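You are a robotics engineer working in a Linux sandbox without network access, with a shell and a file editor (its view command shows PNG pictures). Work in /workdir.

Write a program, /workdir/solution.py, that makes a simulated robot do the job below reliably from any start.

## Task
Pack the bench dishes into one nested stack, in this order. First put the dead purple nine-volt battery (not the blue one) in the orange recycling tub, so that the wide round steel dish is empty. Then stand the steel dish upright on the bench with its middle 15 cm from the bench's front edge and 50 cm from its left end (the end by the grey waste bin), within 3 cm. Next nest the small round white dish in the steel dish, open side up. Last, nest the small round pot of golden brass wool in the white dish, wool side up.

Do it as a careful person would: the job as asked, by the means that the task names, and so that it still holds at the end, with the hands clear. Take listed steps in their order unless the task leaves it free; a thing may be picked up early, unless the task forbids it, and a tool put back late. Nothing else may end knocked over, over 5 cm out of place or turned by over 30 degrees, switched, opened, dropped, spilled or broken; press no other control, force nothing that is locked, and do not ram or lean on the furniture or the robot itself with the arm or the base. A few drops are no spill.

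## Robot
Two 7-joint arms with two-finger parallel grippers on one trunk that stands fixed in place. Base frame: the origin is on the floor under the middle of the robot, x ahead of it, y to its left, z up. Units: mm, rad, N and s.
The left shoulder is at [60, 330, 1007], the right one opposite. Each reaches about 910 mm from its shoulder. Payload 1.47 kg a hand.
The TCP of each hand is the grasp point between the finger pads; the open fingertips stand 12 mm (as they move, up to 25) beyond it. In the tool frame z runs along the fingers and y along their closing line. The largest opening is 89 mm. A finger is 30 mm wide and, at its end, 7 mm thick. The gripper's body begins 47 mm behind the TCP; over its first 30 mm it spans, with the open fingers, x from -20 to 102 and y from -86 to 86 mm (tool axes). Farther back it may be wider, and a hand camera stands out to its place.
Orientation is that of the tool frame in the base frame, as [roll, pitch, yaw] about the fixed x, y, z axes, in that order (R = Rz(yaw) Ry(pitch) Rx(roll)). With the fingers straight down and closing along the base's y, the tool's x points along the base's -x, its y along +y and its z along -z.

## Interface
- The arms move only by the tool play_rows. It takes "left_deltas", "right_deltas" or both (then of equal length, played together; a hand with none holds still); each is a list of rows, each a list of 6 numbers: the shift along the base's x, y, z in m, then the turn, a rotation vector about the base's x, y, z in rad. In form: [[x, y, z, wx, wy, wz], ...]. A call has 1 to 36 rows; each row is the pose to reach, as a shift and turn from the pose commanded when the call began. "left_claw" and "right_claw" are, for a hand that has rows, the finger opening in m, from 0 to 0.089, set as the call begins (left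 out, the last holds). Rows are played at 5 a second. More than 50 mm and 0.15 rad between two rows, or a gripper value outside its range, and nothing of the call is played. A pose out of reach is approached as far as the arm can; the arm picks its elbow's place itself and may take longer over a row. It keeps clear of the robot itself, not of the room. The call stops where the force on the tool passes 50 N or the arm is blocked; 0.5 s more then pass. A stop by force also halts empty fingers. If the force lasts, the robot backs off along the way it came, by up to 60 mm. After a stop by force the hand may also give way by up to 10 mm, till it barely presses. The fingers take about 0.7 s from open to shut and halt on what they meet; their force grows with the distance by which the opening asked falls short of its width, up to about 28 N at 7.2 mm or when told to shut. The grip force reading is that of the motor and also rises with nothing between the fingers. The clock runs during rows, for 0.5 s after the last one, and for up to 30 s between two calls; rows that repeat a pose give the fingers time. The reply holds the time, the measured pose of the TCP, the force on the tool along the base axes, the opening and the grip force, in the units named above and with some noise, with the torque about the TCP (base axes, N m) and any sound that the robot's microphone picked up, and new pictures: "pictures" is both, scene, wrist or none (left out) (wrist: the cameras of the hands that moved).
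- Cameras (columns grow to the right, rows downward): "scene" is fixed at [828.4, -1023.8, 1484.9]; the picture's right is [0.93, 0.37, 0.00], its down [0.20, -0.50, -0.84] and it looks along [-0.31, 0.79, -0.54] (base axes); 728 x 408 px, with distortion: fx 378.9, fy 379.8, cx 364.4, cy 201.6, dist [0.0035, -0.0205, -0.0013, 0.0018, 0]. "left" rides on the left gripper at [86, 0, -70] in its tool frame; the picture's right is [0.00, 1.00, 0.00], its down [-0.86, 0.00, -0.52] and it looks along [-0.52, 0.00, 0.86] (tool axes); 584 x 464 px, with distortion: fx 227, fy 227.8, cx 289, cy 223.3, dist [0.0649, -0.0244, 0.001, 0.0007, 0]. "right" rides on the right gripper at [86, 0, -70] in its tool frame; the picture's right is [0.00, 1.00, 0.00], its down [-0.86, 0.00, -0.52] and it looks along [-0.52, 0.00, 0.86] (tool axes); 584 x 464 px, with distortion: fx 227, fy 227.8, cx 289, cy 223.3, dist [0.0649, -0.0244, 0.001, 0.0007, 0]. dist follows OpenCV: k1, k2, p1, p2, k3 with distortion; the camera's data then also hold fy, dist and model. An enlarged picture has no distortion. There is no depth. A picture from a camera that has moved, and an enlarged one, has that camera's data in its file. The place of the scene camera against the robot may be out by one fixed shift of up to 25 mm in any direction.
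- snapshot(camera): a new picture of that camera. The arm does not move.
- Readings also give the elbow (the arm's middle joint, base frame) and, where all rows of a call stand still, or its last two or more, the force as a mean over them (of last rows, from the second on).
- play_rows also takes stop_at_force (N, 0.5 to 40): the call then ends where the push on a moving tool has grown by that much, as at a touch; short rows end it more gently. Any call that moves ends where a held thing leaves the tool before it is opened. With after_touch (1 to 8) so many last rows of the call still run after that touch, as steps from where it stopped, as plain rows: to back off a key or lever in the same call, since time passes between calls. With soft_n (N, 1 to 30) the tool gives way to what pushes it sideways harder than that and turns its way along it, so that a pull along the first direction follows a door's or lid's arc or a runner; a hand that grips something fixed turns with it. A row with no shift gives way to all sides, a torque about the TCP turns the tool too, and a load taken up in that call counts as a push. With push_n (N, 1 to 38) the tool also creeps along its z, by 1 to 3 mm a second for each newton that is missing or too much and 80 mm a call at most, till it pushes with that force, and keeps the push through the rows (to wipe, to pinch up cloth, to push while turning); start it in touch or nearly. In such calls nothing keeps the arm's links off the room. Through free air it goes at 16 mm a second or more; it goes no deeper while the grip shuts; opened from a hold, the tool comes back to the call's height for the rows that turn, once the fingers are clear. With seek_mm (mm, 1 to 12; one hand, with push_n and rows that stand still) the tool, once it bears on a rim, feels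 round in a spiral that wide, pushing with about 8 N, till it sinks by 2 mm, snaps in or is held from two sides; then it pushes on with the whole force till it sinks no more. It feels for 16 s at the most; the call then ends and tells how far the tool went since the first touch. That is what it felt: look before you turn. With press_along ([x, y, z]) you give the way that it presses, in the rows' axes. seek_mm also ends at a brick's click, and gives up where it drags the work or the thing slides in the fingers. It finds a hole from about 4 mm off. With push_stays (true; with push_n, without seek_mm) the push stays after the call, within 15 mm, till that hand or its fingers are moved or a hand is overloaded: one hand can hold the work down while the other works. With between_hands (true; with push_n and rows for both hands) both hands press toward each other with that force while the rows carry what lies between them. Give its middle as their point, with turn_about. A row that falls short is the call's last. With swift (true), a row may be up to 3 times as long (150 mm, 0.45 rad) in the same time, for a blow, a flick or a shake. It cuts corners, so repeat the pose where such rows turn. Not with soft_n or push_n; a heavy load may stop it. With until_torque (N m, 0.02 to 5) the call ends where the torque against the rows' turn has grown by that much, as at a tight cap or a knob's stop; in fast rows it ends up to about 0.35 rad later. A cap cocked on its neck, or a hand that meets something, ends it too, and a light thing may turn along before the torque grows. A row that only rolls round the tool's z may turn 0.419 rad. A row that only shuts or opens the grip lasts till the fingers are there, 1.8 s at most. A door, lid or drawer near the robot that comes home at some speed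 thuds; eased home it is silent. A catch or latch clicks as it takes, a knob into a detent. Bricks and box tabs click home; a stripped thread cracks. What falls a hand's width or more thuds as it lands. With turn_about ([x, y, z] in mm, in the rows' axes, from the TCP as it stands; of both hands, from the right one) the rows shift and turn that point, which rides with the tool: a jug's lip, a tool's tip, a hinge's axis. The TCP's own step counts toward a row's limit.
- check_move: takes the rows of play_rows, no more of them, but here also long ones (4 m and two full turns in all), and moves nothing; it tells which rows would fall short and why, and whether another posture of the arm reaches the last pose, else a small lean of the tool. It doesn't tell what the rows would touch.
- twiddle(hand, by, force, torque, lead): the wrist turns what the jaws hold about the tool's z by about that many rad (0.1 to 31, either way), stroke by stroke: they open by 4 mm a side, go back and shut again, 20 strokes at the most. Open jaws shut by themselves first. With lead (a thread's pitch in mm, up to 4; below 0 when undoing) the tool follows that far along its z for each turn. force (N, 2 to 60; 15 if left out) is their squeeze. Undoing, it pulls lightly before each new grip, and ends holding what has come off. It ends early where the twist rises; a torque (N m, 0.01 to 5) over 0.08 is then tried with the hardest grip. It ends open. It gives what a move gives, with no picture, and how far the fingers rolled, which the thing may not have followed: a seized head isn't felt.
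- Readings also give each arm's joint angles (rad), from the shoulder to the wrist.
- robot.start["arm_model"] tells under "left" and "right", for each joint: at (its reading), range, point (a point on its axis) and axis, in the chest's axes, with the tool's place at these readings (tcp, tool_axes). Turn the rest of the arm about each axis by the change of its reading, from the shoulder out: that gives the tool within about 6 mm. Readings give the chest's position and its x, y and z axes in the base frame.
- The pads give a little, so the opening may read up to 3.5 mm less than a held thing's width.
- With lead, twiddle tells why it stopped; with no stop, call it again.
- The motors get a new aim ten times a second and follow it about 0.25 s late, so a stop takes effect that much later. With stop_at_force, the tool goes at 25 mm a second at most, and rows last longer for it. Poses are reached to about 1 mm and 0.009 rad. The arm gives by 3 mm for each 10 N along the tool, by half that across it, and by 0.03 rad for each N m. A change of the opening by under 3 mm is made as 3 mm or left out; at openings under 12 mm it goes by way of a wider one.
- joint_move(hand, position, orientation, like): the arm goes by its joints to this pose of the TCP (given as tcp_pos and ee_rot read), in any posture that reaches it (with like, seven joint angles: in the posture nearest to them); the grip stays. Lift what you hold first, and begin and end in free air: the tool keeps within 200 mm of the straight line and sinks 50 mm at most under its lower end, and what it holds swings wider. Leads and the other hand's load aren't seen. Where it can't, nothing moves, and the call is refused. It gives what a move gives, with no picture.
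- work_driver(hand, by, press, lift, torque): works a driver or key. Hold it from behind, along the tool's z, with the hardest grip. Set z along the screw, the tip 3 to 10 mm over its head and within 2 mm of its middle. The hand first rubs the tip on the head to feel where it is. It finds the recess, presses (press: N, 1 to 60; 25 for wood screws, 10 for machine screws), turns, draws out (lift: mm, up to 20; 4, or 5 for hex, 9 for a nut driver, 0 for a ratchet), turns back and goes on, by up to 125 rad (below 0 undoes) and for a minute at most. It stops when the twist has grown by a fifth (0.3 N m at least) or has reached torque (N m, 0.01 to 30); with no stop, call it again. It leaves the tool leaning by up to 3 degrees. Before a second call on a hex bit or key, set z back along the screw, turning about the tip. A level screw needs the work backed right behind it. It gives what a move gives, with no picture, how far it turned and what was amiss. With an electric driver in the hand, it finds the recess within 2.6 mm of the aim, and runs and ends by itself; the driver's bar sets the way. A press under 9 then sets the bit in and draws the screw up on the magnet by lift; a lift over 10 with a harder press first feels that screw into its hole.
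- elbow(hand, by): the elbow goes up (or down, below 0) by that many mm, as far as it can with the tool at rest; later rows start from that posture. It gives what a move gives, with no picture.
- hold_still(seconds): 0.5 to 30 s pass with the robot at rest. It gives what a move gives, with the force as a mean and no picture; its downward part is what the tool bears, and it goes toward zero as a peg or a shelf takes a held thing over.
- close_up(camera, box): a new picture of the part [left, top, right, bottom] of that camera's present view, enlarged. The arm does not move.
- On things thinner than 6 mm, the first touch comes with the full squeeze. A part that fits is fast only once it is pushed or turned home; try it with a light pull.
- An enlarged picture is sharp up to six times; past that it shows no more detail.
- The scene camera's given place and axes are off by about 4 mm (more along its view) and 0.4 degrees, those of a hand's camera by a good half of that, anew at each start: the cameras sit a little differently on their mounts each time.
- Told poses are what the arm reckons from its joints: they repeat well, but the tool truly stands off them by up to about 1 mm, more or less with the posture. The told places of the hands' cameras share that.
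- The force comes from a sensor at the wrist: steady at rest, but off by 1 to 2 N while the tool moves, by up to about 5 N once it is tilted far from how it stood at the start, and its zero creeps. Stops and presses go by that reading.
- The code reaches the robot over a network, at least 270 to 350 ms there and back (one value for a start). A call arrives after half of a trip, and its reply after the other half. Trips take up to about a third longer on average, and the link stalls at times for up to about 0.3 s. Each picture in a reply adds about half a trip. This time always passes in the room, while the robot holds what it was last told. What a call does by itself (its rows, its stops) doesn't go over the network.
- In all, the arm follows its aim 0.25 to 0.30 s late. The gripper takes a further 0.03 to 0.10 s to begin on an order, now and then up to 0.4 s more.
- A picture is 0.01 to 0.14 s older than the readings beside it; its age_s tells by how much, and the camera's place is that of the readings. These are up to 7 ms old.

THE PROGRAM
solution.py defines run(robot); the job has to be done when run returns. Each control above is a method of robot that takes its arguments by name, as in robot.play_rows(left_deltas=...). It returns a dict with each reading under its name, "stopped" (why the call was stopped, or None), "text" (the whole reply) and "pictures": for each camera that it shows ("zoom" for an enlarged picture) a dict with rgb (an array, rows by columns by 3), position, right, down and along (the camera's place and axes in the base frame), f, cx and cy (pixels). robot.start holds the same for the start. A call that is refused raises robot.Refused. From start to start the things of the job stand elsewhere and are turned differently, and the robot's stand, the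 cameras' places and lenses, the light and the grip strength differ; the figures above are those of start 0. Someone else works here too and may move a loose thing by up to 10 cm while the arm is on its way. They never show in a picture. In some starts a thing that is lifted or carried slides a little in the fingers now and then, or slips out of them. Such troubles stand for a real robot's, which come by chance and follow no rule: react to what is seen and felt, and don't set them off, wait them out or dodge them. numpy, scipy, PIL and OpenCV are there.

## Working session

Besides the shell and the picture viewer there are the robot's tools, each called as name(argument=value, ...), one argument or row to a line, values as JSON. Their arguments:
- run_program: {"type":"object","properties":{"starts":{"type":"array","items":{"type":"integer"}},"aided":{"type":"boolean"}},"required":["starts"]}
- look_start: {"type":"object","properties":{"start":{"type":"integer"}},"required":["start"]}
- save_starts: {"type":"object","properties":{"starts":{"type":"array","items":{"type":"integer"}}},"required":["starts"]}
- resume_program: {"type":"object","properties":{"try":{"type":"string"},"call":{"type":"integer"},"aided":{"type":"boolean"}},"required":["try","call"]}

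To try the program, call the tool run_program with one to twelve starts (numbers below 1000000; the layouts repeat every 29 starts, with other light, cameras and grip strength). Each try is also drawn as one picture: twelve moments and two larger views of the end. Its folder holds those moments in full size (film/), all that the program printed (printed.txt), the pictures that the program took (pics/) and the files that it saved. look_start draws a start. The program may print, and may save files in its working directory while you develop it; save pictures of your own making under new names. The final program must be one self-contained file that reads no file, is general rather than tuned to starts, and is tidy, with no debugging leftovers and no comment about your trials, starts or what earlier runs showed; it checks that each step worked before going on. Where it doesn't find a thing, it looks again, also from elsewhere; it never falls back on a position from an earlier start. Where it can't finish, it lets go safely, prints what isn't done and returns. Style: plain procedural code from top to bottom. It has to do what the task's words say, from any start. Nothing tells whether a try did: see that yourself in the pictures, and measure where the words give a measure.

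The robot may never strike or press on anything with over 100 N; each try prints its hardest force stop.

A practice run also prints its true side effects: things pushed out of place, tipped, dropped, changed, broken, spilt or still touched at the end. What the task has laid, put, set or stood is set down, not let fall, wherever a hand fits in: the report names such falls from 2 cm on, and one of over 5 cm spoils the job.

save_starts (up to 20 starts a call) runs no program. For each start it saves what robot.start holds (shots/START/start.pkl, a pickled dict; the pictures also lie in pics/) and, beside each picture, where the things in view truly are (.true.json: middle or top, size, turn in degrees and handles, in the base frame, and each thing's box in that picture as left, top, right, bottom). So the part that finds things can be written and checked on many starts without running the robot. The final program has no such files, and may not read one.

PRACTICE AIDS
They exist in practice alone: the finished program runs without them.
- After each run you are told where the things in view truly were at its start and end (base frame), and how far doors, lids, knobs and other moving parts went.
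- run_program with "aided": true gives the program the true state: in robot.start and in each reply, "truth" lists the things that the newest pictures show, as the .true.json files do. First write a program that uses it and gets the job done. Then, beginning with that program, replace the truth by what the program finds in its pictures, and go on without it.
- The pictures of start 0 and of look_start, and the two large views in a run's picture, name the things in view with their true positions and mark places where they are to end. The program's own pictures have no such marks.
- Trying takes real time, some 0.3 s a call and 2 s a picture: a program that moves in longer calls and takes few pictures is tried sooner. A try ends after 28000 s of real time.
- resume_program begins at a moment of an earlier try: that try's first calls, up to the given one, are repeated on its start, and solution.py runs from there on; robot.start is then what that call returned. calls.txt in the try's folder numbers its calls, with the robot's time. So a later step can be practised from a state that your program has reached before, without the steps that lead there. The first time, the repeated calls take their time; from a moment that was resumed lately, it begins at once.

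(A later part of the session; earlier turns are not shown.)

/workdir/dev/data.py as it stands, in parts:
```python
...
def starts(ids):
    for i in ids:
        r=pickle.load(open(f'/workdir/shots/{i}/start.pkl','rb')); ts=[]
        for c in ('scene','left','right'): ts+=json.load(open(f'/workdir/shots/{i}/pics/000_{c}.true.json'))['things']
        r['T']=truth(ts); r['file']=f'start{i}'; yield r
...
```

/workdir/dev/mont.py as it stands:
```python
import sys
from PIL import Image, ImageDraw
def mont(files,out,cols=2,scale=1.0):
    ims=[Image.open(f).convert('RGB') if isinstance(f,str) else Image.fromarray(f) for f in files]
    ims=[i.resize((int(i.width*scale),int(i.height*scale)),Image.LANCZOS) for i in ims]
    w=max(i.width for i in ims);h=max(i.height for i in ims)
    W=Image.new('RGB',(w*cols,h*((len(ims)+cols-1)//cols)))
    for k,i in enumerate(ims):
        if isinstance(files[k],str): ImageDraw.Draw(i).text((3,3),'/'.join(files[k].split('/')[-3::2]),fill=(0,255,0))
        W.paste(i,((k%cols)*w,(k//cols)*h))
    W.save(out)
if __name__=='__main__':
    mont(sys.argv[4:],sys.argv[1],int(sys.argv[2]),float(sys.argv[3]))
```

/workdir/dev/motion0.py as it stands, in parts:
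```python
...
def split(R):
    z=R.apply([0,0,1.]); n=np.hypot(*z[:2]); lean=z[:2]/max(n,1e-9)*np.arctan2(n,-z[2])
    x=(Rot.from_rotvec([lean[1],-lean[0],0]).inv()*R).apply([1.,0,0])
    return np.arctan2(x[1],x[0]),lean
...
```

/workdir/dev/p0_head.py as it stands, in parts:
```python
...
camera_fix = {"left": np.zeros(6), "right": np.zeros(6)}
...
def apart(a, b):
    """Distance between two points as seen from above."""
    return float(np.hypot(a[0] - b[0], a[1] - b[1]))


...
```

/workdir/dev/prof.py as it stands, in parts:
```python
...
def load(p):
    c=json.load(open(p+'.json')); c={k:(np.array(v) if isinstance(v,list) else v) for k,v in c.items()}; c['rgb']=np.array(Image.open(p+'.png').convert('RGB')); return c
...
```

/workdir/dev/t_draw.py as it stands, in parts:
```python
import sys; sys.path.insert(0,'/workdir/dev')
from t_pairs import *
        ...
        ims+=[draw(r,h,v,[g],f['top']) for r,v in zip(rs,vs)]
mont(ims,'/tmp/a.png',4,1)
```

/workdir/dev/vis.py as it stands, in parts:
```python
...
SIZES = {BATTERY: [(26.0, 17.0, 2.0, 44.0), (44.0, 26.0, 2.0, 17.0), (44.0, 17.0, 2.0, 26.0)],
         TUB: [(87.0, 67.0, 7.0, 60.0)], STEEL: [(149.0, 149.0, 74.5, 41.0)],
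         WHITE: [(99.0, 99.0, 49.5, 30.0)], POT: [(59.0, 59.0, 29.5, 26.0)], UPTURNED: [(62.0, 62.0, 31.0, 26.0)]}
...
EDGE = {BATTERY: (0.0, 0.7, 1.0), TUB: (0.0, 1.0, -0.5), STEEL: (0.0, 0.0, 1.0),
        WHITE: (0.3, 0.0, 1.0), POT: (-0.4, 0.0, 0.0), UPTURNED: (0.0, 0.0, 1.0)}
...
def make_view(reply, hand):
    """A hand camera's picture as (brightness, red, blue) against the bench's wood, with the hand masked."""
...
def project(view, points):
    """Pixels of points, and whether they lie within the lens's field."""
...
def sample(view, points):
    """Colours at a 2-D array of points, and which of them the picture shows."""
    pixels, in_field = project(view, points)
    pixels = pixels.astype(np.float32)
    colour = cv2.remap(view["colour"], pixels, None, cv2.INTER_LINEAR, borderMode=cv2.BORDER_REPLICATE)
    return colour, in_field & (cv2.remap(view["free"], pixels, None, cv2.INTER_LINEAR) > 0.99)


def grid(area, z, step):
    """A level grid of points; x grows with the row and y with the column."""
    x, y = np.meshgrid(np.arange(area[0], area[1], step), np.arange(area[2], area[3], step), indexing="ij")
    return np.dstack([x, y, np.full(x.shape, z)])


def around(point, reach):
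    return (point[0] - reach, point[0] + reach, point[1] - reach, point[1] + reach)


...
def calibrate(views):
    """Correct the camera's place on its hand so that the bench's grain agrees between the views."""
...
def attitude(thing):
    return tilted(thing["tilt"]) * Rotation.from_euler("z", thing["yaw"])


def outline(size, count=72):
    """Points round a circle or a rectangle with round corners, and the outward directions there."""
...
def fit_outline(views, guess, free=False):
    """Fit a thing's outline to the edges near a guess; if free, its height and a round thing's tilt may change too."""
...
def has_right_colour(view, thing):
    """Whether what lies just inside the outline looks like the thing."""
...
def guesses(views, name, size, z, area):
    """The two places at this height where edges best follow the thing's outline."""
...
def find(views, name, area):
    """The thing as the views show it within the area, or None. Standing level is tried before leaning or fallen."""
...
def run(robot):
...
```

```bash
cd /workdir; cat dev/p4_job.py
```

```text
def look(robot, hand, target, height, side=0.0, swing=0.0):
    move(robot, hand, *viewpoint(hand, target, height, side, swing), speed=200.0, look=True)
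    return view_now(robot, hand)


def park(robot, hand):
    move(robot, hand, *viewpoint(hand, HOME[hand], 370.0), speed=200.0)


def unwind(robot, hand):
    """If the shoulder has wound round toward its limit, bring the arm back to its usual posture, high up."""
    if abs(readings[hand + "_joint angles"][0]) < 1.8:
        return
    park(robot, hand)
    try:
        readings.update(robot.joint_move(hand=hand, position=list(readings[hand + "_tcp_pos"]),
                                         orientation=list(readings[hand + "_ee_rot"]), like=USUAL_POSTURE), pictures={})
    except robot.Refused:
        print(f"The {hand} arm goes on in the posture that it has.")


# ---------------------------------------------------------------- looking

def survey(robot, hand):
    """Look over the hand's side of the bench, calibrate its camera and note roughly where its things are."""
    views = [look(robot, hand, HOME[hand], 370.0)]
    for side in (-60.0, 60.0):
        views += [look(robot, hand, HOME[hand], 260.0, side, swing) for swing in (-1.5, 0.0, 1.5)]
        if calibrate(views):
            break
    for name in {name for step in STEPS if step[2] == hand for name in step[:2] if name} - set(seen):
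        thing = find(views, name, WORK_AREA)
        if thing:
            seen[name] = thing
    return views


def measure_spot(robot, views):
    """Find the steel dish's spot in the views, looking along the bench's edges where they don't suffice."""
    for shift in ((-60.0, 80.0), (-60.0, -120.0), (40.0, 180.0)):
        spot = find_stack_spot(views)
        if spot is not None:
            return spot
        views = views + [look(robot, "left", HOME["left"] + shift, 340.0)]
    return find_stack_spot(views)


def look_around(robot, hand, name):
    """Search the bench within the hand's reach, place by place."""
    for ahead, aside in product((0.0, 120.0), (0.0, -200.0, 200.0)):
        target = HOME[hand] + (ahead, aside)
        thing = find([look(robot, hand, target, 300.0, side) for side in (60.0, -60.0)], name, WORK_AREA)
        if thing:
            return thing
    return None


def overlook(thing):
    """The point over which the thing's top is seen best."""
    return thing["top"] + attitude(thing).apply(120.0 * UP)


def locate(robot, hand, names):
    """Measure each thing afresh in two views from above it. Gives the name of one that isn't found, or None."""
    views, target = [], None
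    for name in names:
        rough, misses = seen.get(name), 0
        for attempt in range(12):
            if rough is None or misses % 5 == 4:
                rough = look_around(robot, hand, name) or rough
                if rough is None:
                    return name
            if attempt or target is None or apart(overlook(rough), target) > 40:
                target, swing = overlook(rough), (0.0, 0.8, -0.8, 1.5)[misses % 4]
                steep = name in (TUB, BATTERY) or has_fallen(rough)
                reach = 55.0 if steep else 140.0 if name == POT and misses else 90.0
                views = views[-2:] if name == POT and attempt else []
                views += [look(robot, hand, target, 235.0, side, swing) for side in (reach, -reach)]
            thing = find(views, name, around(target, 190.0))
            if not (thing and thing["sure"]):
                misses += 1
            elif apart(overlook(thing), target) < 60 or (has_fallen(thing) and thing["score"] > 0.9):
                seen[name] = thing
                break
            rough = thing or rough
        else:
            return name
    return None


# ---------------------------------------------------------------- planning a carry

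def surface(thing):
    """Points on a thing's rim and wall."""
    ring, outward = outline(thing["size"], 48)
    wall = TAPER.get(thing["name"], 0.0) * outward + thing["size"][3] * UP
    rings = [ring - share * wall for share in np.linspace(0, 1, 4)] + [ring - RIM_WIDTH * outward]
    return thing["top"] + attitude(thing).apply(np.concatenate(rings))


def crowding(tcp, turn, opening, points):
    """The cost of bringing the hand, with the gap between its fingers, near the points or onto them."""
    x, y, z = turn.inv().apply(points - tcp).T
    along, outer = finger_profile(opening)
    fingers = np.max([np.abs(x) - 15, np.abs(y) - np.interp(z, along, outer), z - along[-1]], axis=0)
    body = np.max([np.abs(x - 45) - 65, np.abs(y) - 86, z + 47], axis=0)
    clearance = np.minimum(fingers, body).min()
    return 0.2 * max(0.0, 9.0 - clearance) + 0.4 * max(0.0, -clearance)


def wall_grips(hand, dish):
    """Ways to hold a level dish by its wall, from the middle of its top."""
    inset, depth, lean, sag, width, release = WALL_GRIP[dish["name"]]
    outward, found = bearing(hand, dish["top"]), []
    for swing, side, opening in product(np.arange(-7, 9) * np.pi / 8, (-1, 1), (34.0, 24.0)):
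        inward = unit(outward + swing)
        turn = orient(outward + swing + side * np.pi / 2, lean * inward)
        tcp = np.r_[(inset - dish["size"][2]) * inward, 0.0] + turn.apply(UP) * (depth - tip_length(width))
        found.append(dict(tcp=tcp, turn=turn, held_turn=tilted(-sag * inward) * turn, width=width, opening=opening,
                          release=release, cost=0.5 * abs(swing) + 0.1 * side + 30.0 / opening))
    return found


def across_grips(hand, thing):
    """Ways to hold the level pot or battery across its width; the battery also off its middle or a little askew."""
    size, outward, found = thing["size"], bearing(hand, thing["top"]), []
    if thing["name"] == POT:
        depth, skews, ways = 12.0, [(0.0, 0.0)], [(outward + i * np.pi / 8, POT_WIDTH) for i in range(-5, 6)]
    else:
        spans = [BATTERY_LENGTH if span == max(size) else span for span in size[:2]]
        depth, skews = min(22.0, size[3] - 7.0), product((0.0, -6.0, 6.0), (0.0, -0.15, 0.15))
        ways = [(thing["yaw"] + i * np.pi / 2, spans[(i + 1) % 2]) for i in range(4)]
    for (heading, width), lean, spare, (shift, roll) in product(ways, np.arange(-2, 4) * 0.15, (22.0, 12.0), skews):
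        ahead = unit(heading) * np.sign(np.cos(heading - outward))
        turn = orient(heading, lean * ahead + roll * unit(heading + np.pi / 2))
        tcp = np.r_[shift * ahead, -depth] - turn.apply(UP) * tip_length(width)
        cost = 0.5 * abs(wrap(heading - outward)) + abs(lean - 0.15) + 5.0 / spare + 0.12 * abs(shift) + 8.0 * abs(roll)
        found.append(dict(tcp=tcp, turn=turn, held_turn=turn, width=width, opening=width + spare,
                          release=width + 5.0, cost=cost))
    return found


def backed_off(tcp, turn):
    """The place straight back along the fingers at which their tips are above all the things."""
    fingers = turn.apply(UP)
    return tcp - fingers * (25.0 + max(BENCH_Z + 72.0 - tcp[2], 10.0) / -fingers[2])


def plan_carry(hand, thing, goal, failed):
    """The best grip, the pose that sets the thing down with its top at the goal, and the height to carry it at."""
    others = [other for other in seen.values() if other is not thing]
    points = np.concatenate([surface(other) for other in others])
    radius = np.hypot(*thing["size"][:2]) / 2 if thing["name"] == BATTERY else thing["size"][2]
    way = np.linspace(thing["top"], goal, 40)[:, None, :2]
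    passed = [surface(other) for other in others
              if other["size"][0] > thing["size"][0] or apart(other["top"], thing["top"]) > radius]
    passed = [wall[:, 2].max() for wall in passed if np.linalg.norm(wall[:, :2] - way, axis=2).min() < radius + 10]
    foot = max(passed, default=BENCH_Z) + (26.0 if thing["name"] == BATTERY else 20.0)
    rise, drop = foot - surface(thing)[:, 2].min(), foot + thing["size"][3] - goal[2]

    def usable(tcp, turn, lift):
        return all(in_reach(hand, place, turn) for place in (tcp, tcp + lift * UP, backed_off(tcp, turn)))

    tilt, options, best = tilted(thing["tilt"]), [], None
    for grip in (wall_grips if thing["name"] in WALL_GRIP else across_grips)(hand, thing):
        tcp, turn = thing["top"] + tilt.apply(grip["tcp"]), tilt * grip["turn"]
        if usable(tcp, turn, rise):
            repeats = sum((other.inv() * turn).magnitude() < 0.2 for other in failed)
            flatness = max(0.0, np.linalg.norm(heading_and_lean(turn)[1]) - 0.6)
            cost = grip["cost"] + crowding(tcp, turn, grip["opening"], points) + 0.4 * repeats + 6.0 * flatness
            options.append(dict(grip=grip, cost=cost, tcp=tcp, turn=turn))
    options.sort(key=lambda option: option["cost"])
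    for option, spin in product(options, np.arange(-11, 13) * np.pi / 12):
        grip, cost = option["grip"], option["cost"] + 0.25 * abs(spin)
        if best and cost >= best["cost"]:
            continue
        spun = Rotation.from_euler("z", spin)
        end_tcp, end_turn = goal + spun.apply(grip["tcp"]), spun * grip["held_turn"]
        if usable(end_tcp, end_turn, drop):
            cost += (crowding(end_tcp, end_turn, grip["release"], points)
                     + 0.1 * abs(wrap(heading_and_lean(end_turn)[0] - bearing(hand, goal))))
            if best is None or cost < best["cost"]:
                best = dict(grip, cost=cost, tcp=option["tcp"], turn=option["turn"], held_turn=tilt * grip["held_turn"],
                            rise=rise, drop=drop, end_tcp=end_tcp, end_turn=end_turn)
    return best


def swing_grip(middle, face, heading, lean):
    """The pose that holds the pot a little toward one of its faces, with the fingers leaning along the heading."""
    turn = orient(heading, lean * unit(heading))
    return middle + 8.0 * face + turn.apply(UP) * (9.0 - tip_length(POT_WIDTH)), turn


def plan_stand_up(hand, pot, spot):
    """The grip on a fallen pot, and the poses that swing it wool side up by quarter turns, to the stack's right."""
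    face, outward, half = attitude(pot).apply(UP), bearing(hand, pot["top"]), pot["size"][3] / 2
    if pot["name"] == UPTURNED:
        ways = [(outward + i * np.pi / 8, np.pi / 2) for i in range(-6, 7)]
    else:
        # A swing that falls somewhat short still does: the pot settles on its foot.
        ways = [(np.arctan2(face[1], face[0]), np.hypot(*pot["tilt"]) - short) for short in (0.0, 0.2, 0.4, 0.6)]
    points = np.concatenate([surface(seen[STEEL]), surface(seen[WHITE])])

    def usable(tcp, turn):
        return in_reach(hand, tcp, turn) and in_reach(hand, backed_off(tcp, turn), turn)

    starts = [swing_grip(pot["top"] - half * face, face, heading, MOST_LEAN - swing) for heading, swing in ways]
    starts = [start for start in starts if usable(*start)]
    place = np.r_[spot + (-30.0, -270.0), BENCH_Z]
    for heading in bearing(hand, place) - np.arange(0.0, 1.8, 0.15):
        on_side, ahead = place + UP * POT_WIDTH / 2, np.r_[unit(heading), 0.0]
        poses = [swing_grip(on_side, -ahead, heading, MOST_LEAN),
                 swing_grip(on_side, ahead, heading, MOST_LEAN - np.pi / 2),
                 swing_grip(place + UP * half, UP, heading, MOST_LEAN)]
        if starts and all(usable(*pose) for pose in poses):
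            tcp, turn = min(starts, key=lambda start: crowding(*start, POT_WIDTH + 20.0, points)
                            + (start[1] * poses[1][1].inv()).magnitude())
            return dict(tcp=tcp, turn=turn, width=POT_WIDTH, opening=POT_WIDTH + 20.0, poses=poses)
    return None


# ---------------------------------------------------------------- carrying

def holding(robot, hand):
    """Whether the fingers press on something; after a stop, or while they are slack, they get time to settle."""
    if readings["stopped"] or readings[hand + "_grasp_force"] < 12.0:
        play(robot, hand, [np.zeros(6)] * 4)
    return readings[hand + "_width"] > 1.2 and readings[hand + "_grasp_force"] > 5.0


def let_go(robot, hand, opening):
    """Open the fingers and draw them out along their length."""
    set_grip(robot, hand, opening)
    tcp, turn = hand_pose(hand)
    move(robot, hand, backed_off(tcp, turn), turn, speed=60.0)


def pick_up(robot, hand, thing, plan):
    """Close the fingers on the thing, provided that it still stands where it was seen."""
    if not move(robot, hand, backed_off(plan["tcp"], plan["turn"]), plan["turn"], opening=plan["opening"], look=True):
        return False
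    if not stands_there(view_now(robot, hand), thing, 5.0):
        return False
    move(robot, hand, plan["tcp"], plan["turn"], speed=25.0, touch=5.0)
    if np.linalg.norm(hand_pose(hand)[0] - plan["tcp"]) < 5.0:
        hidden = thing["name"] == BATTERY or has_fallen(thing)
        set_grip(robot, hand, 0.0, look=not hidden)
        if (-3.7 < readings[hand + "_width"] - plan["width"] < 2.2
                and (hidden or stands_there(view_now(robot, hand), thing, 9.0))):
            return True
    let_go(robot, hand, plan["opening"])
    return False


def lower(robot, hand, tcp, turn, holder):
    """Lower what is held until it bears. Tells whether it came down about as far as planned."""
    lowest_tips, slack = (BENCH_Z + 16.0, 30.0) if holder == TUB else (BENCH_Z + 4.0, 18.0)
    tips = tcp + turn.apply(UP) * tip_length(readings[hand + "_width"])
    move(robot, hand, tcp - UP * min(25.0, tips[2] - lowest_tips), turn, speed=20.0, touch=3.0)
    return hand_pose(hand)[0][2] < tcp[2] + slack


def carry(robot, hand, thing, plan, holder):
    """Bring the gripped thing to its goal and set it down; if the goal has moved or is blocked, put it back."""
    lifted, above = plan["tcp"] + plan["rise"] * UP, plan["end_tcp"] + plan["drop"] * UP
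    landmark = {TUB: TUB, STEEL: STEEL, WHITE: STEEL}.get(holder)
    placed = (move(robot, hand, lifted, plan["held_turn"], speed=60.0) and holding(robot, hand)
              and move(robot, hand, above, plan["end_turn"], speed=110.0, look=bool(landmark)) and holding(robot, hand)
              and not (landmark and has_moved(view_now(robot, hand), seen[landmark]))
              and lower(robot, hand, plan["end_tcp"], plan["end_turn"], holder))
    if not placed and holding(robot, hand):
        tcp = hand_pose(hand)[0]
        for place, turn in ((np.r_[tcp[:2], max(tcp[2], above[2])], None), (lifted, plan["held_turn"])):
            if holding(robot, hand):
                move(robot, hand, place, turn, speed=80.0)
        if holding(robot, hand):
            lower(robot, hand, plan["tcp"], plan["held_turn"], None)
    tcp, turn = hand_pose(hand)
    thing["top"] = tcp + (turn * plan["held_turn"].inv()).apply(thing["top"] - plan["tcp"])
    let_go(robot, hand, plan["release"])


def swing_down(robot, hand, tcp, turn):
    """Lift the pot, swing it round and set it down in this pose. Tells whether it stayed in the fingers."""
    return (move(robot, hand, hand_pose(hand)[0] + 45.0 * UP, speed=60.0) and holding(robot, hand)
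            and move(robot, hand, tcp + 40.0 * UP, turn, speed=80.0) and holding(robot, hand)
            and lower(robot, hand, tcp, turn, None))


def stand_up(robot, hand, pot, plan):
    """Swing the gripped pot wool side up; from upside down it rests on its side halfway, for a new grip."""
    on_side, new_grip, upright = plan["poses"]
    if pot["name"] == UPTURNED and swing_down(robot, hand, *on_side):
        set_grip(robot, hand, POT_WIDTH + 8.0)
        move(robot, hand, *new_grip)
        set_grip(robot, hand, 0.0)
    if holding(robot, hand):
        swing_down(robot, hand, *upright)
    pot.update(top=hand_pose(hand)[0], tilt=np.zeros(2))
    let_go(robot, hand, plan["opening"])


# ---------------------------------------------------------------- the job

def goal_of(name, holder, spot):
    """Where the middle of the thing's top is to end."""
    if holder is None:
        return np.r_[spot, BENCH_Z + seen[name]["size"][3]]
    return seen[holder]["top"] + UP * (FLOOR[holder] - seen[holder]["size"][3] + seen[name]["size"][3])


def in_place(name, holder, spot):
    """Whether the thing was last seen where, and as, it is to end."""
    thing = seen[name]
    miss = thing["top"] - goal_of(name, holder, spot)
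    if name == BATTERY:
        return all(np.abs(attitude(seen[TUB]).inv().apply(miss)) < np.r_[np.array(seen[TUB]["size"][:2]) / 2, 12.0])
    return (not has_fallen(thing) and np.hypot(miss[0], miss[1]) < LEEWAY[name]
            and abs(miss[2]) < 7.0 and np.hypot(*thing["tilt"]) < 0.15)


def do_steps(robot, spot, checked):
    """Work at the first step that isn't seen to hold, until all do. Gives what stands in the way, or None."""
    tries, failed = dict.fromkeys(SIZES, 0), {name: [] for name in SIZES}
    active = "left"
    for _ in range(2 * MOST_TRIES * len(STEPS)):
        open_steps = [step for step in STEPS if step[0] not in checked or not in_place(*step[:2], spot)]
        if not open_steps:
            return None
        name, holder, hand = open_steps[0]
        checked -= {step[0] for step in STEPS[STEPS.index(open_steps[0]):]}
        if hand != active:
            park(robot, active)
            active = hand
        missing = locate(robot, hand, [other for other in (STEEL if name == POT else None, holder, name) if other])
        if missing:
            return f"the {missing} wasn't found"
        if not all(in_place(*step[:2], spot) for step in STEPS if step[0] in checked):
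            continue
        if in_place(name, holder, spot):
            checked.add(name)
            continue
        tries[name] += 1
        if tries[name] > MOST_TRIES:
            return f"the {name} didn't come to its place in {MOST_TRIES} tries"
        thing = seen[name]
        if has_fallen(thing):
            plan = plan_stand_up(hand, thing, spot)
        else:
            plan = plan_carry(hand, thing, goal_of(name, holder, spot), failed[name])
        if plan is None:
            return f"the {name} or its goal is out of reach"
        unwind(robot, hand)
        if not pick_up(robot, hand, thing, plan):
            failed[name].append(plan["turn"])
        elif has_fallen(thing):
            stand_up(robot, hand, thing, plan)
        else:
            carry(robot, hand, thing, plan, holder)
    return "the things didn't stay in their places"


def do_job(robot, checked):
    """Gives what kept the job from being finished, or None."""
    park(robot, "right")
    spot = measure_spot(robot, survey(robot, "left"))
    if spot is None:
        return "the bench's edges weren't found"
    park(robot, "left")
    survey(robot, "right")
    park(robot, "right")
    return do_steps(robot, spot, checked)


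def withdraw(robot, hand):
    """Set down whatever the hand still holds, and take the hand away."""
    if holding(robot, hand):
        tcp, turn = hand_pose(hand)
        move(robot, hand, np.r_[tcp[:2], BENCH_Z + 28.0], turn, speed=20.0, touch=3.0)
        let_go(robot, hand, min(readings[hand + "_width"] + 8.0, 88.0))
    park(robot, hand)


def run(robot):
    readings.update(robot.start, stopped=None)
    seen.clear()
    checked = set()
    try:
        trouble = do_job(robot, checked)
    except robot.Refused as refusal:
        trouble = f"a call was refused ({refusal})"
    for hand in ("left", "right"):
        try:
            withdraw(robot, hand)
        except robot.Refused as refusal:
            print(f"The {hand} hand couldn't be taken away ({refusal}).")
    if trouble:
        print(f"Stopped because {trouble}. Not done:")
        for name, holder, _ in STEPS:
            if name not in checked:
                print(f"- the {name} " + (f"in the {holder}" if holder else "on its spot"))
    else:
        print("Done: the battery is in the tub, and the three dishes stand nested on their spot.")
```

```bash
cd /workdir; cat runs/019_start1001/pics/003_left.json; echo; head -c 2500 runs/019_start1001/calls.txt; cat dev/spy_tail.py dev/dbg.py
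```

```text
{"position": [609.8, 280.4, 1270.0], "right": [-0.0942, -0.9955, 0.0039], "down": [-0.9665, 0.0924, 0.2396], "along": [-0.2389, 0.0188, -0.9709], "f": 227.0, "cx": 289.0, "cy": 223.3, "fy": 227.8, "dist": [0.0649, -0.0244, 0.001, 0.0007, 0], "model": "radial", "age_s": 0.018}
1 6.3 s play_rows
2 12.6 s play_rows
3 17.0 s play_rows
4 21.5 s play_rows
5 26.0 s play_rows
6 38.1 s play_rows
7 39.6 s play_rows
8 44.0 s play_rows
9 48.5 s play_rows
10 53.2 s play_rows
11 58.6 s play_rows
12 60.5 s play_rows
13 62.5 s play_rows
14 67.3 s play_rows
15 69.8 s play_rows
16 75.7 s play_rows
17 78.0 s play_rows
18 82.8 s play_rows
19 85.1 s play_rows
20 89.5 s play_rows
21 91.8 s play_rows
22 97.8 s play_rows
23 100.0 s play_rows
24 104.4 s play_rows
25 106.7 s play_rows
26 108.3 s play_rows
27 109.8 s play_rows

_run=run
def _wrap(n,fmt):
    f=globals()[n]
    def g(*a,**k):
        r=f(*a,**k); log('  ##',n,fmt(a,k,r)); return r
    globals()[n]=g
def _t(t): return None if t is None else '%s top %s yaw %d tilt %s h%d s%.2f'%(t['name'],np.round(t['top'],1),np.degrees(t['yaw']),np.round(t['tilt'],2),t['size'][3],t['score'])
_wrap('find',lambda a,k,r:(a[1],len(a[0]),_t(r)))
_wrap('stands_there',lambda a,k,r:(r,_t(fit_outline([a[0]],a[1])),np.round(a[1]['top'],1)))
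_wrap('has_moved',lambda a,k,r:r)
_wrap('calibrate',lambda a,k,r:(r,np.round(camera_fix[a[0][0]['hand']]*[1,1,1,57,57,57],2)))
_wrap('find_stack_spot',lambda a,k,r:r)
_wrap('plan_carry',lambda a,k,r:r and {k:(np.round(np.r_[heading_and_lean(v)],2).tolist() if isinstance(v,Rotation) else np.round(v,1).tolist()) for k,v in r.items()})
_wrap('plan_stand_up',lambda a,k,r:r and [(np.round(t,1).tolist(),np.round(np.r_[heading_and_lean(u)],2).tolist()) for t,u in [(r['tcp'],r['turn'])]+r['poses']])
_wrap('pick_up',lambda a,k,r:r)
_wrap('lower',lambda a,k,r:(r,round(hand_pose(a[1])[0][2]-a[2][2],1)))
_EV=[]
_pu=pick_up
def pick_up(robot,hand,thing,plan):
    r=_pu(robot,hand,thing,plan); _EV.append(thing['name'][:3]+('+' if r else '-')); return r
def run(robot):
    _run(Spy(robot)); print(' '.join(_EV),'t=%d'%readings['clock'],'pics',_N[0])
import pickle as _pk
_LOG=open('log.txt','w'); _N=[0]
def log(*a): print(*a,file=_LOG,flush=True)
class Spy:
    def __init__(s,r): s._r=r; s.start=r.start; s.Refused=r.Refused; s.last={}; s._rec(r.start)
    def _rec(s,r):
        if r.get('pictures'):
            _N[0]+=1
            d={k:v for k,v in r.items() if k not in('arm_model','text')}
            d['pictures']={c:dict(p,rgb=cv2.imencode('.png',np.asarray(p['rgb']))[1]) for c,p in r['pictures'].items()}
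            d['fix']={h:v.copy() for h,v in camera_fix.items()}
            _pk.dump(d,open('rec_%03d.pkl'%_N[0],'wb'))
        for t in r.get('truth') or []:
            n=t['name']
            if n in ('parts dish','oil dish','brass wool pot','battery recycling tub','nine volt battery'):
                c=t['centre']
                if n=='nine volt battery' and c[2]==924 and c[0] in (710,760,810) and c[1] in (-15,35,85): continue
                if s.last.get(n)!=t: log('        true',n,c,t['yaw'],t['tilt'])
                s.last[n]=t
    def __getattr__(s,n):
        f=getattr(s._r,n)
        def g(**k):
            r=f(**k)
            if n=='play_rows':
                h='left' if 'left_deltas' in k else 'right'
                log(f"t{r['clock']} {h} n{len(k[h+'_deltas'])} at",r[h+'_tcp_pos'],'F',r[h+'_force'],'w',r[h+'_width'],'g',r[h+'_grasp_force'],'j7',r[h+'_joint angles'][6],(r['stopped'] or '')[:70],('pic %d'%(_N[0]+1)) if r.get('pictures') else '')
            if n=='joint_move': log('JOINT',r['clock'],r[k['hand']+'_joint angles'],r[k['hand']+'_tcp_pos'],r['stopped'])
            s._rec(r); return r
        return g
```

```bash
cd /workdir; cat > dev/pv.py <<'E'
# rebuild replies from a run's pics/ folder
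import json,glob,cv2,numpy as np,sys
from scipy.spatial.transform import Rotation
sys.path.insert(0,'/workdir/dev')
def reply(f,width=88.8):
    j=json.load(open(f[:-4]+'.json')); hand='left' if 'left' in f.split('/')[-1] else 'right'
    j['rgb']=cv2.imread(f)[...,::-1]
    A=np.array([j['right'],j['down'],j['along']]); T=np.array([[0,1,0],[-.857,0,-.515],[-.515,0,.857]])
    R=Rotation.from_matrix(A.T@T)
    tcp=np.array(j['position'])-R.apply([86,0,-70])
    return {'pictures':{hand:j},hand+'_tcp_pos':tcp,hand+'_ee_rot':R.as_euler('xyz'),hand+'_width':width},hand
E
cat > /tmp/t.py <<'E'
import sys; sys.path.insert(0,'/workdir/dev')
from pv import *
import vis as V
fs=sorted(glob.glob('/workdir/runs/019_start1001/pics/*left.png'))[1:]
views=[V.make_view(*reply(f)) for f in fs]
print(V.calibrate(views[:4]),V.camera_fix)
for name in (V.TUB,):
  for vs in (views[:4],views[4:6],views[6:8],views[8:10]):
    for g in V.guesses(vs,name,V.SIZES[name][0],960.,V.WORK_AREA):
        t=V.fit_outline(vs,g)
        print(np.round(g['top']),round(g['score'],2),np.round(t['top']),round(t['score'],2))
        for v in vs:
            ring=V.attitude(t).apply(V.outline(t['size'])[0]); c,s=V.sample(v,t['top']+ring[:,None]*np.linspace(.7,.92,10)[:,None])
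            if s.sum(): print('   ',s.sum(),np.round(np.median(c[s],axis=0),2),V.has_right_colour(v,t))
    print()
E
python3 /tmp/t.py
```

```text
True {'left': array([ 3.54213179e+00,  4.19633981e-01,  3.67098895e+00, -3.60393761e-04,
        1.42656558e-03, -2.95439282e-03]), 'right': array([0., 0., 0., 0., 0., 0.])}
[532. 398. 960.] 0.67 [534. 394. 960.] 0.53
    720 [-1.41  0.41 -0.5 ] True
    720 [-1.23  0.4  -0.47] True
    720 [-0.95  0.39 -1.01] True
    402 [-0.9   0.36 -0.97] True
[508. 410. 960.] 0.65 [508. 410. 960.] 0.49
    616 [-1.81  0.47 -0.05] True
    654 [-1.33  0.38 -0.1 ] True
    594 [-1.05  0.39 -0.97] True
    230 [-1.24  0.47 -0.95] True

[526. 392. 960.] 0.69 [521. 396. 960.] 0.61
    720 [-1.65  0.54 -0.24] True
    553 [-0.97  0.39 -1.04] True
[506. 412. 960.] 0.57 [505. 415. 960.] 0.44
    606 [-1.48  0.39 -0.02] True
    569 [-0.91  0.38 -0.87] True

[542. 338. 960.] 0.42 [535. 334. 960.] 0.37
    11 [-0.89  0.19 -0.12] False
    676 [-0.99  0.38 -0.7 ] True
[538. 382. 960.] 0.4 [539. 384. 960.] 0.28
    185 [-0.84  0.37 -0.85] True
    520 [-0.98  0.39 -0.95] True

[526. 400. 960.] 0.63 [524. 400. 960.] 0.35
    492 [-0.76  0.29 -0.26] True
    720 [-1.11  0.39 -0.48] True
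[534. 428. 960.] 0.46 [530. 427. 960.] 0.29
    604 [-1.12  0.28 -0.25] True
    720 [-0.4   0.13 -0.02] False
```

```bash
cd /workdir; cat > /tmp/t2.py <<'E'
import sys; sys.path.insert(0,'/workdir/dev')
from pv import *
import vis as V
fs=sorted(glob.glob('/workdir/runs/019_start1001/pics/*left.png'))[1:]
views=[V.make_view(*reply(f)) for f in fs]
V.calibrate(views[:4])
rows=[]
for kind in range(4):
  ims=[]
  for f,v in list(zip(fs,views))[:6]:
    P=V.grid(V.around([519,396],75),960.,0.6)
    if kind==0:
        px=V.project(v,P)[0].astype(np.float32); im=cv2.remap(cv2.imread(f),px,None,cv2.INTER_LINEAR)
    else:
        c,s=V.sample(v,P); l=[None,c@np.float32(V.EDGE[V.TUB]),c[...,1]*2,c[...,0]*.5+.3][kind]
        im=cv2.cvtColor(np.clip(l*150+90,0,255).astype(np.uint8),cv2.COLOR_GRAY2BGR)
    ims.append(im)
  rows.append(np.hstack(ims))
cv2.imwrite('/tmp/a.png',np.vstack(rows))
E
python3 /tmp/t2.py
```

```text
(no output)
```

View /tmp/a.png

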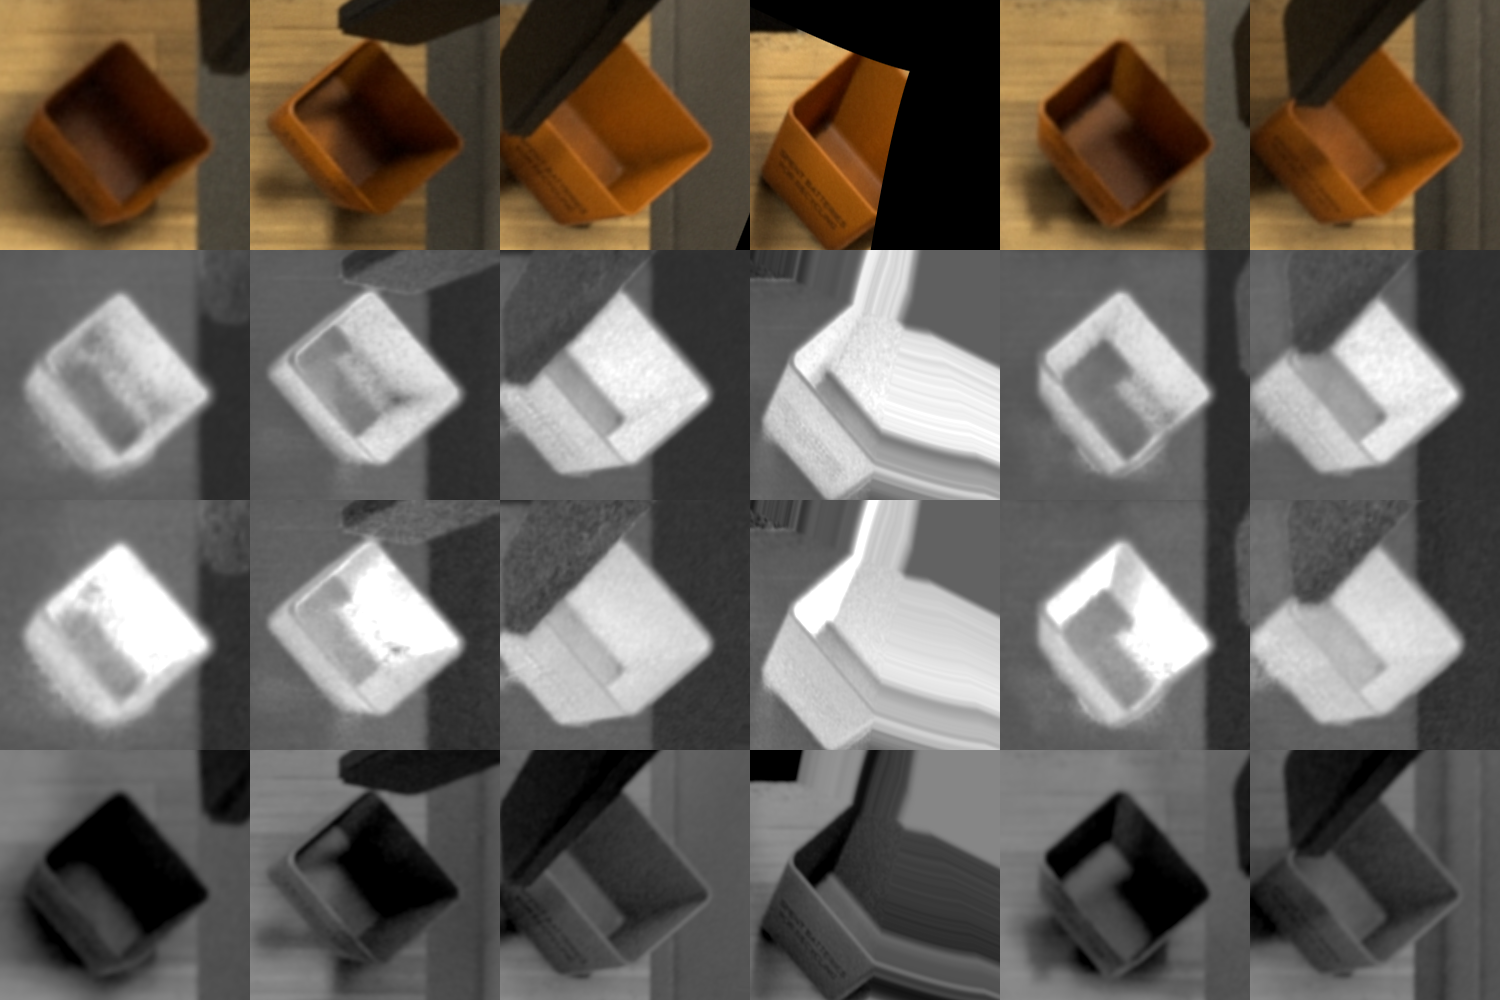

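```bash
cd /workdir; ls shots | sort -n | tr '\n' ' '; echo; nproc; ls -d runs/01[1-9]_* | wc -l; cat dev/t_pairs.py
```

```text
0 1 2 3 4 5 6 7 8 9 10 11 12 13 14 15 16 17 18 19 20 21 22 23 24 25 26 27 28 29 30 31 32 33 34 35 36 37 38 39 
2
77
from t_find import *
import re
def pairs(run):
    """consecutive stereo pairs in a run, with the truth of the moment"""
    T={}; prev=None
    for r in recs(f'/workdir/runs/{run}/rec_*.pkl'):
        T.update({k:t for k,t in r['T'].items() if 'centre' in t})
        hs=[h for h in ('left','right') if h in r['pictures']]
        if len(hs)!=1: prev=None; continue
        h=hs[0]; p=r['pictures'][h]['position']
        if abs(p[2]-1135)>3: prev=None; continue
        if prev is not None and prev[1]==h and 100<V.apart(p,prev[0]['pictures'][h]['position'])<190:
            V.camera_fix[h]=r['fix'][h]
            yield [prev[0],r],h,[V.make_view(prev[0],h),V.make_view(r,h)],dict(T); prev=None
        else: prev=(r,h)
if __name__=='__main__':
  names=[n for n in K if K[n] in sys.argv[1].split(',')]
  for run in sys.argv[2:]:
    for rs,h,vs,T in pairs(run):
        mid=(vs[0]['position']+vs[1]['position'])/2
        for n in names:
            t=T[K[n]]; c=np.array(t['centre']); d=V.apart(c,mid)
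            if h=='left' and n in (V.WHITE,V.POT) and d>190 and V.apart(mid,T['steel']['centre'])>80: continue
            if h=='right' and n in (V.BATTERY,V.TUB): continue
            t0=time.time(); f=V.find(vs,n,V.around(mid,190)); t0=time.time()-t0
            if f is None:
                if d<110: print(run,rs[1]['file'][-7:-4],K[n],'MISSED d%d'%d,c,t['tilt'])
                continue
            m=f['top']-V.attitude(f).apply(V.UP)*(f['size'][3]/2); e=V.apart(m,c); te=np.degrees(np.hypot(*f['tilt']))
            if e>4 or (t['tilt']>3 and n!=V.BATTERY) or te>3 or f['score']<.75: print(run,rs[1]['file'][-7:-4],K[n],'d%d e%.1f dz%.1f tilt %d/%d s%.2f h%d %.1fs'%(d,e,m[2]-c[2],te,t['tilt'],f['score'],f['size'][3],t0))
```

```bash
cd /workdir; cat > dev/t_survey.py <<'E'
# survey margins on every run's own pictures, against the layout's truth
import sys,re,os,pickle; sys.path.insert(0,'/workdir/dev')
from pv import *
import data, vis as V
from multiprocessing import Pool
K={V.BATTERY:'battery',V.TUB:'tub',V.STEEL:'steel',V.WHITE:'white',V.POT:'pot'}
TR={i:next(data.starts([i]))['T'] for i in range(29)}
def one(run):
    cv2.setNumThreads(1)
    s=int(run.split('start')[1]); T=TR[s%29]; out=[]
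    for hand,names in (('left',(V.BATTERY,V.TUB,V.STEEL)),('right',(V.WHITE,V.POT))):
        fs=sorted(glob.glob(f'{run}/pics/*_{hand}.png'))[1:5]
        if len(fs)<4: continue
        views=[V.make_view(*reply(f)) for f in fs]
        V.camera_fix[hand]=np.zeros(6); ok=V.calibrate(views)
        for n in names:
            f=V.find(views,n,V.WORK_AREA); t=T.get(K[n])
            if t is None or 'centre' not in t: e=-1
            elif f: e=V.apart(f['top'],t['centre'])
            out.append('%s %s'%(K[n][:3],'%.2f/%.0f'%(f['score'],e) if f else 'NONE'))
        if not ok: out.append('NOCAL')
    return os.path.basename(run)+' '+'  '.join(out)
if __name__=='__main__':
    runs={}
    for r in sorted(sum([glob.glob('/workdir/runs/'+p) for p in sys.argv[1:]],[])): runs[r.split('start')[1]]=r
    with Pool(2) as p:
        for l in p.imap(one,runs.values()): print(l,flush=True)
E
export OMP_NUM_THREADS=1 OPENBLAS_NUM_THREADS=1; time python3 dev/t_survey.py '01[1-9]_*' > /tmp/before.txt; cat /tmp/before.txt
```

```text
011_start31 bat 0.87/2  tub 0.84/1  ste 0.85/1  whi 1.00/1  pot 0.99/1
011_start32 bat 0.90/1  tub 0.80/1  ste 0.91/1  whi 1.00/1  pot 0.99/1
011_start33 bat 0.87/1  tub 0.83/1  ste 0.91/1  whi 1.00/0  pot 0.95/1
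011_start34 bat 0.98/1  tub 0.87/1  ste 0.91/0  whi 0.98/0  pot 0.89/0
011_start35 bat 0.96/0  tub 0.74/0  ste 0.98/1  whi 1.00/1  pot 0.96/2
011_start37 bat 0.86/1  tub 0.88/0  ste 0.93/0  whi 1.00/1  pot 0.98/1
011_start38 bat 0.95/1  tub 0.82/0  ste 0.92/1  whi 1.00/1  pot 0.98/1
011_start39 bat 0.86/2  tub 0.91/1  ste 0.83/1  whi 1.00/1  pot 0.97/1
011_start40 bat 0.99/1  tub 0.82/1  ste 0.96/0  whi 0.99/2  pot 0.93/1
011_start41 bat 0.96/2  tub 0.91/0  ste 0.95/1  whi 1.00/1  pot 0.88/0
011_start42 bat 0.78/0  tub 0.82/1  ste 0.95/1  whi 1.00/1  pot 0.96/1
011_start44 bat 0.94/2  tub NONE  ste 0.91/0  whi 1.00/1  pot 0.98/1
013_start46 bat 0.81/3  tub 0.76/1  ste 0.92/2  whi 1.00/1  pot 0.98/0
014_start47 bat 0.99/1  tub 0.87/0  ste 0.91/1  whi 1.00/1  pot 0.88/2
013_start48 bat 0.90/1  tub 0.94/2  ste 0.87/0  whi 1.00/3  pot 0.92/4
012_start49 bat 0.92/2  tub 0.81/1  ste 0.88/0  whi 1.00/1  pot 0.94/0
014_start50 bat 0.89/2  tub 0.59/21  ste 0.93/1  whi 1.00/2  pot 0.98/1
012_start51 bat 0.91/1  tub NONE  ste 0.93/1  whi 1.00/2  pot 0.99/2
013_start52 bat 0.86/2  tub 0.80/2  ste 0.92/1  whi 1.00/1  pot 0.98/1
012_start54 bat 0.88/1  tub 0.83/1  ste 0.91/0  whi 1.00/3  pot 0.97/1
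014_start55 bat 0.86/2  tub 0.87/0  ste 0.92/1  whi 1.00/1  pot 0.99/0
012_start56 bat 0.88/1  tub 0.74/1  ste 0.89/1  whi 1.00/1  pot 0.99/1
012_start57 bat 0.89/1  tub 0.77/2  ste 0.91/1  whi 1.00/0  pot 0.99/1
012_start58 bat 0.90/1  tub 0.85/1  ste 0.89/0  whi 1.00/1  pot 0.97/2
016_start59 bat 0.92/1  tub 0.92/1  ste 0.90/2  whi 1.00/1  pot 0.91/1
015_start60 bat 0.79/1  tub 0.85/0  ste 0.79/2  whi 1.00/1  pot 0.97/1
015_start61 bat 0.90/2  tub 0.79/1  ste 0.87/1  whi 1.00/1  pot 0.98/2
017_start62 bat 0.94/1  tub 0.85/0  ste 0.92/1  whi 1.00/0  pot 0.97/1
016_start63 bat 0.97/1  tub 0.86/1  ste 0.96/1  whi 1.00/2  pot 0.68/1
017_start64 bat NONE  tub 0.63/0  ste 0.95/1  whi 1.00/1  pot 0.96/1
015_start65 bat 1.00/2  tub 0.74/3  ste 0.97/2  whi 1.00/2  pot 0.97/1
015_start66 bat 0.83/1  tub 0.91/1  ste 0.84/0  whi 1.00/1  pot 0.98/2
017_start67 bat 0.95/1  tub 0.55/8  ste 0.93/1  whi 1.00/1  pot 0.96/0
016_start68 bat 0.85/2  tub 0.85/1  ste 0.88/1  whi 1.00/1  pot 0.95/2
016_start69 bat 0.97/0  tub 0.76/1  ste 0.95/0  whi 1.00/1  pot 0.94/1
018_start70 bat 0.94/1  tub 0.93/1  ste 0.94/1  whi 1.00/1  pot 0.97/2
017_start71 bat 0.86/1  tub 0.87/1  ste 0.91/0  whi 1.00/2  pot 0.99/3
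018_start72 bat 0.95/1  tub 0.79/2  ste 0.94/0  whi 1.00/2  pot 1.00/1
018_start73 bat 0.85/1  tub NONE  ste 0.89/1  whi 1.00/2  pot 0.98/2
017_start74 bat 0.88/1  tub 0.82/1  ste 0.91/0  whi 1.00/1  pot 0.94/2
018_start75 bat 0.97/4  tub 0.80/1  ste 0.89/2  whi 1.00/0  pot 0.98/1
018_start76 bat 0.92/1  tub 0.87/1  ste 0.95/1  whi 1.00/1  pot 0.92/1
018_start77 bat 0.95/1  tub 0.90/1  ste 0.90/1  whi 1.00/1  pot 0.96/0
018_start78 bat 0.94/2  tub 0.79/2  ste 0.87/1  whi 1.00/1  pot 0.97/1
018_start79 bat 0.89/1  tub 0.55/19  ste 0.94/1  whi 1.00/1  pot 0.99/1
019_start1001 bat 0.92/3  tub NONE  ste 0.90/2  whi 1.00/1  pot 0.99/1
019_start1002 bat 0.90/1  tub 0.93/1  ste 0.88/1  whi 1.00/1  pot 0.93/1
019_start1003 bat 0.91/1  tub 0.81/0  ste 0.88/2  whi 1.00/1  pot 0.92/1
019_start1004 bat 0.95/1  tub 0.87/0  ste 0.92/1  whi 1.00/1  pot 0.90/1
019_start1005 bat 0.90/0  tub 0.92/2  ste 0.93/1  whi 1.00/1  pot 0.98/1
019_start1006 bat 0.88/2  tub 0.77/2  ste 0.90/1  whi 1.00/2  pot 0.97/2
019_start1007 bat 0.92/1  tub 0.57/21  ste 0.92/1  whi 1.00/1  pot 0.96/1
019_start1008 bat 0.89/2  tub NONE  ste 0.89/2  whi 1.00/0  pot 0.96/1
019_start1009 bat 0.92/2  tub NONE  ste 0.93/1  whi 1.00/1  pot 0.93/1
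019_start1010 bat 0.85/1  tub 0.83/0  ste 0.84/1  whi 1.00/1  pot 0.98/2
019_start1011 bat 0.86/1  tub 0.81/1  ste 0.85/0  whi 1.00/0  pot 0.99/1
019_start1012 bat 0.81/1  tub 0.86/0  ste 0.88/0  whi 1.00/1  pot 0.98/2
real	3m44.824s
user	7m18.584s
sys	0m3.380s
```

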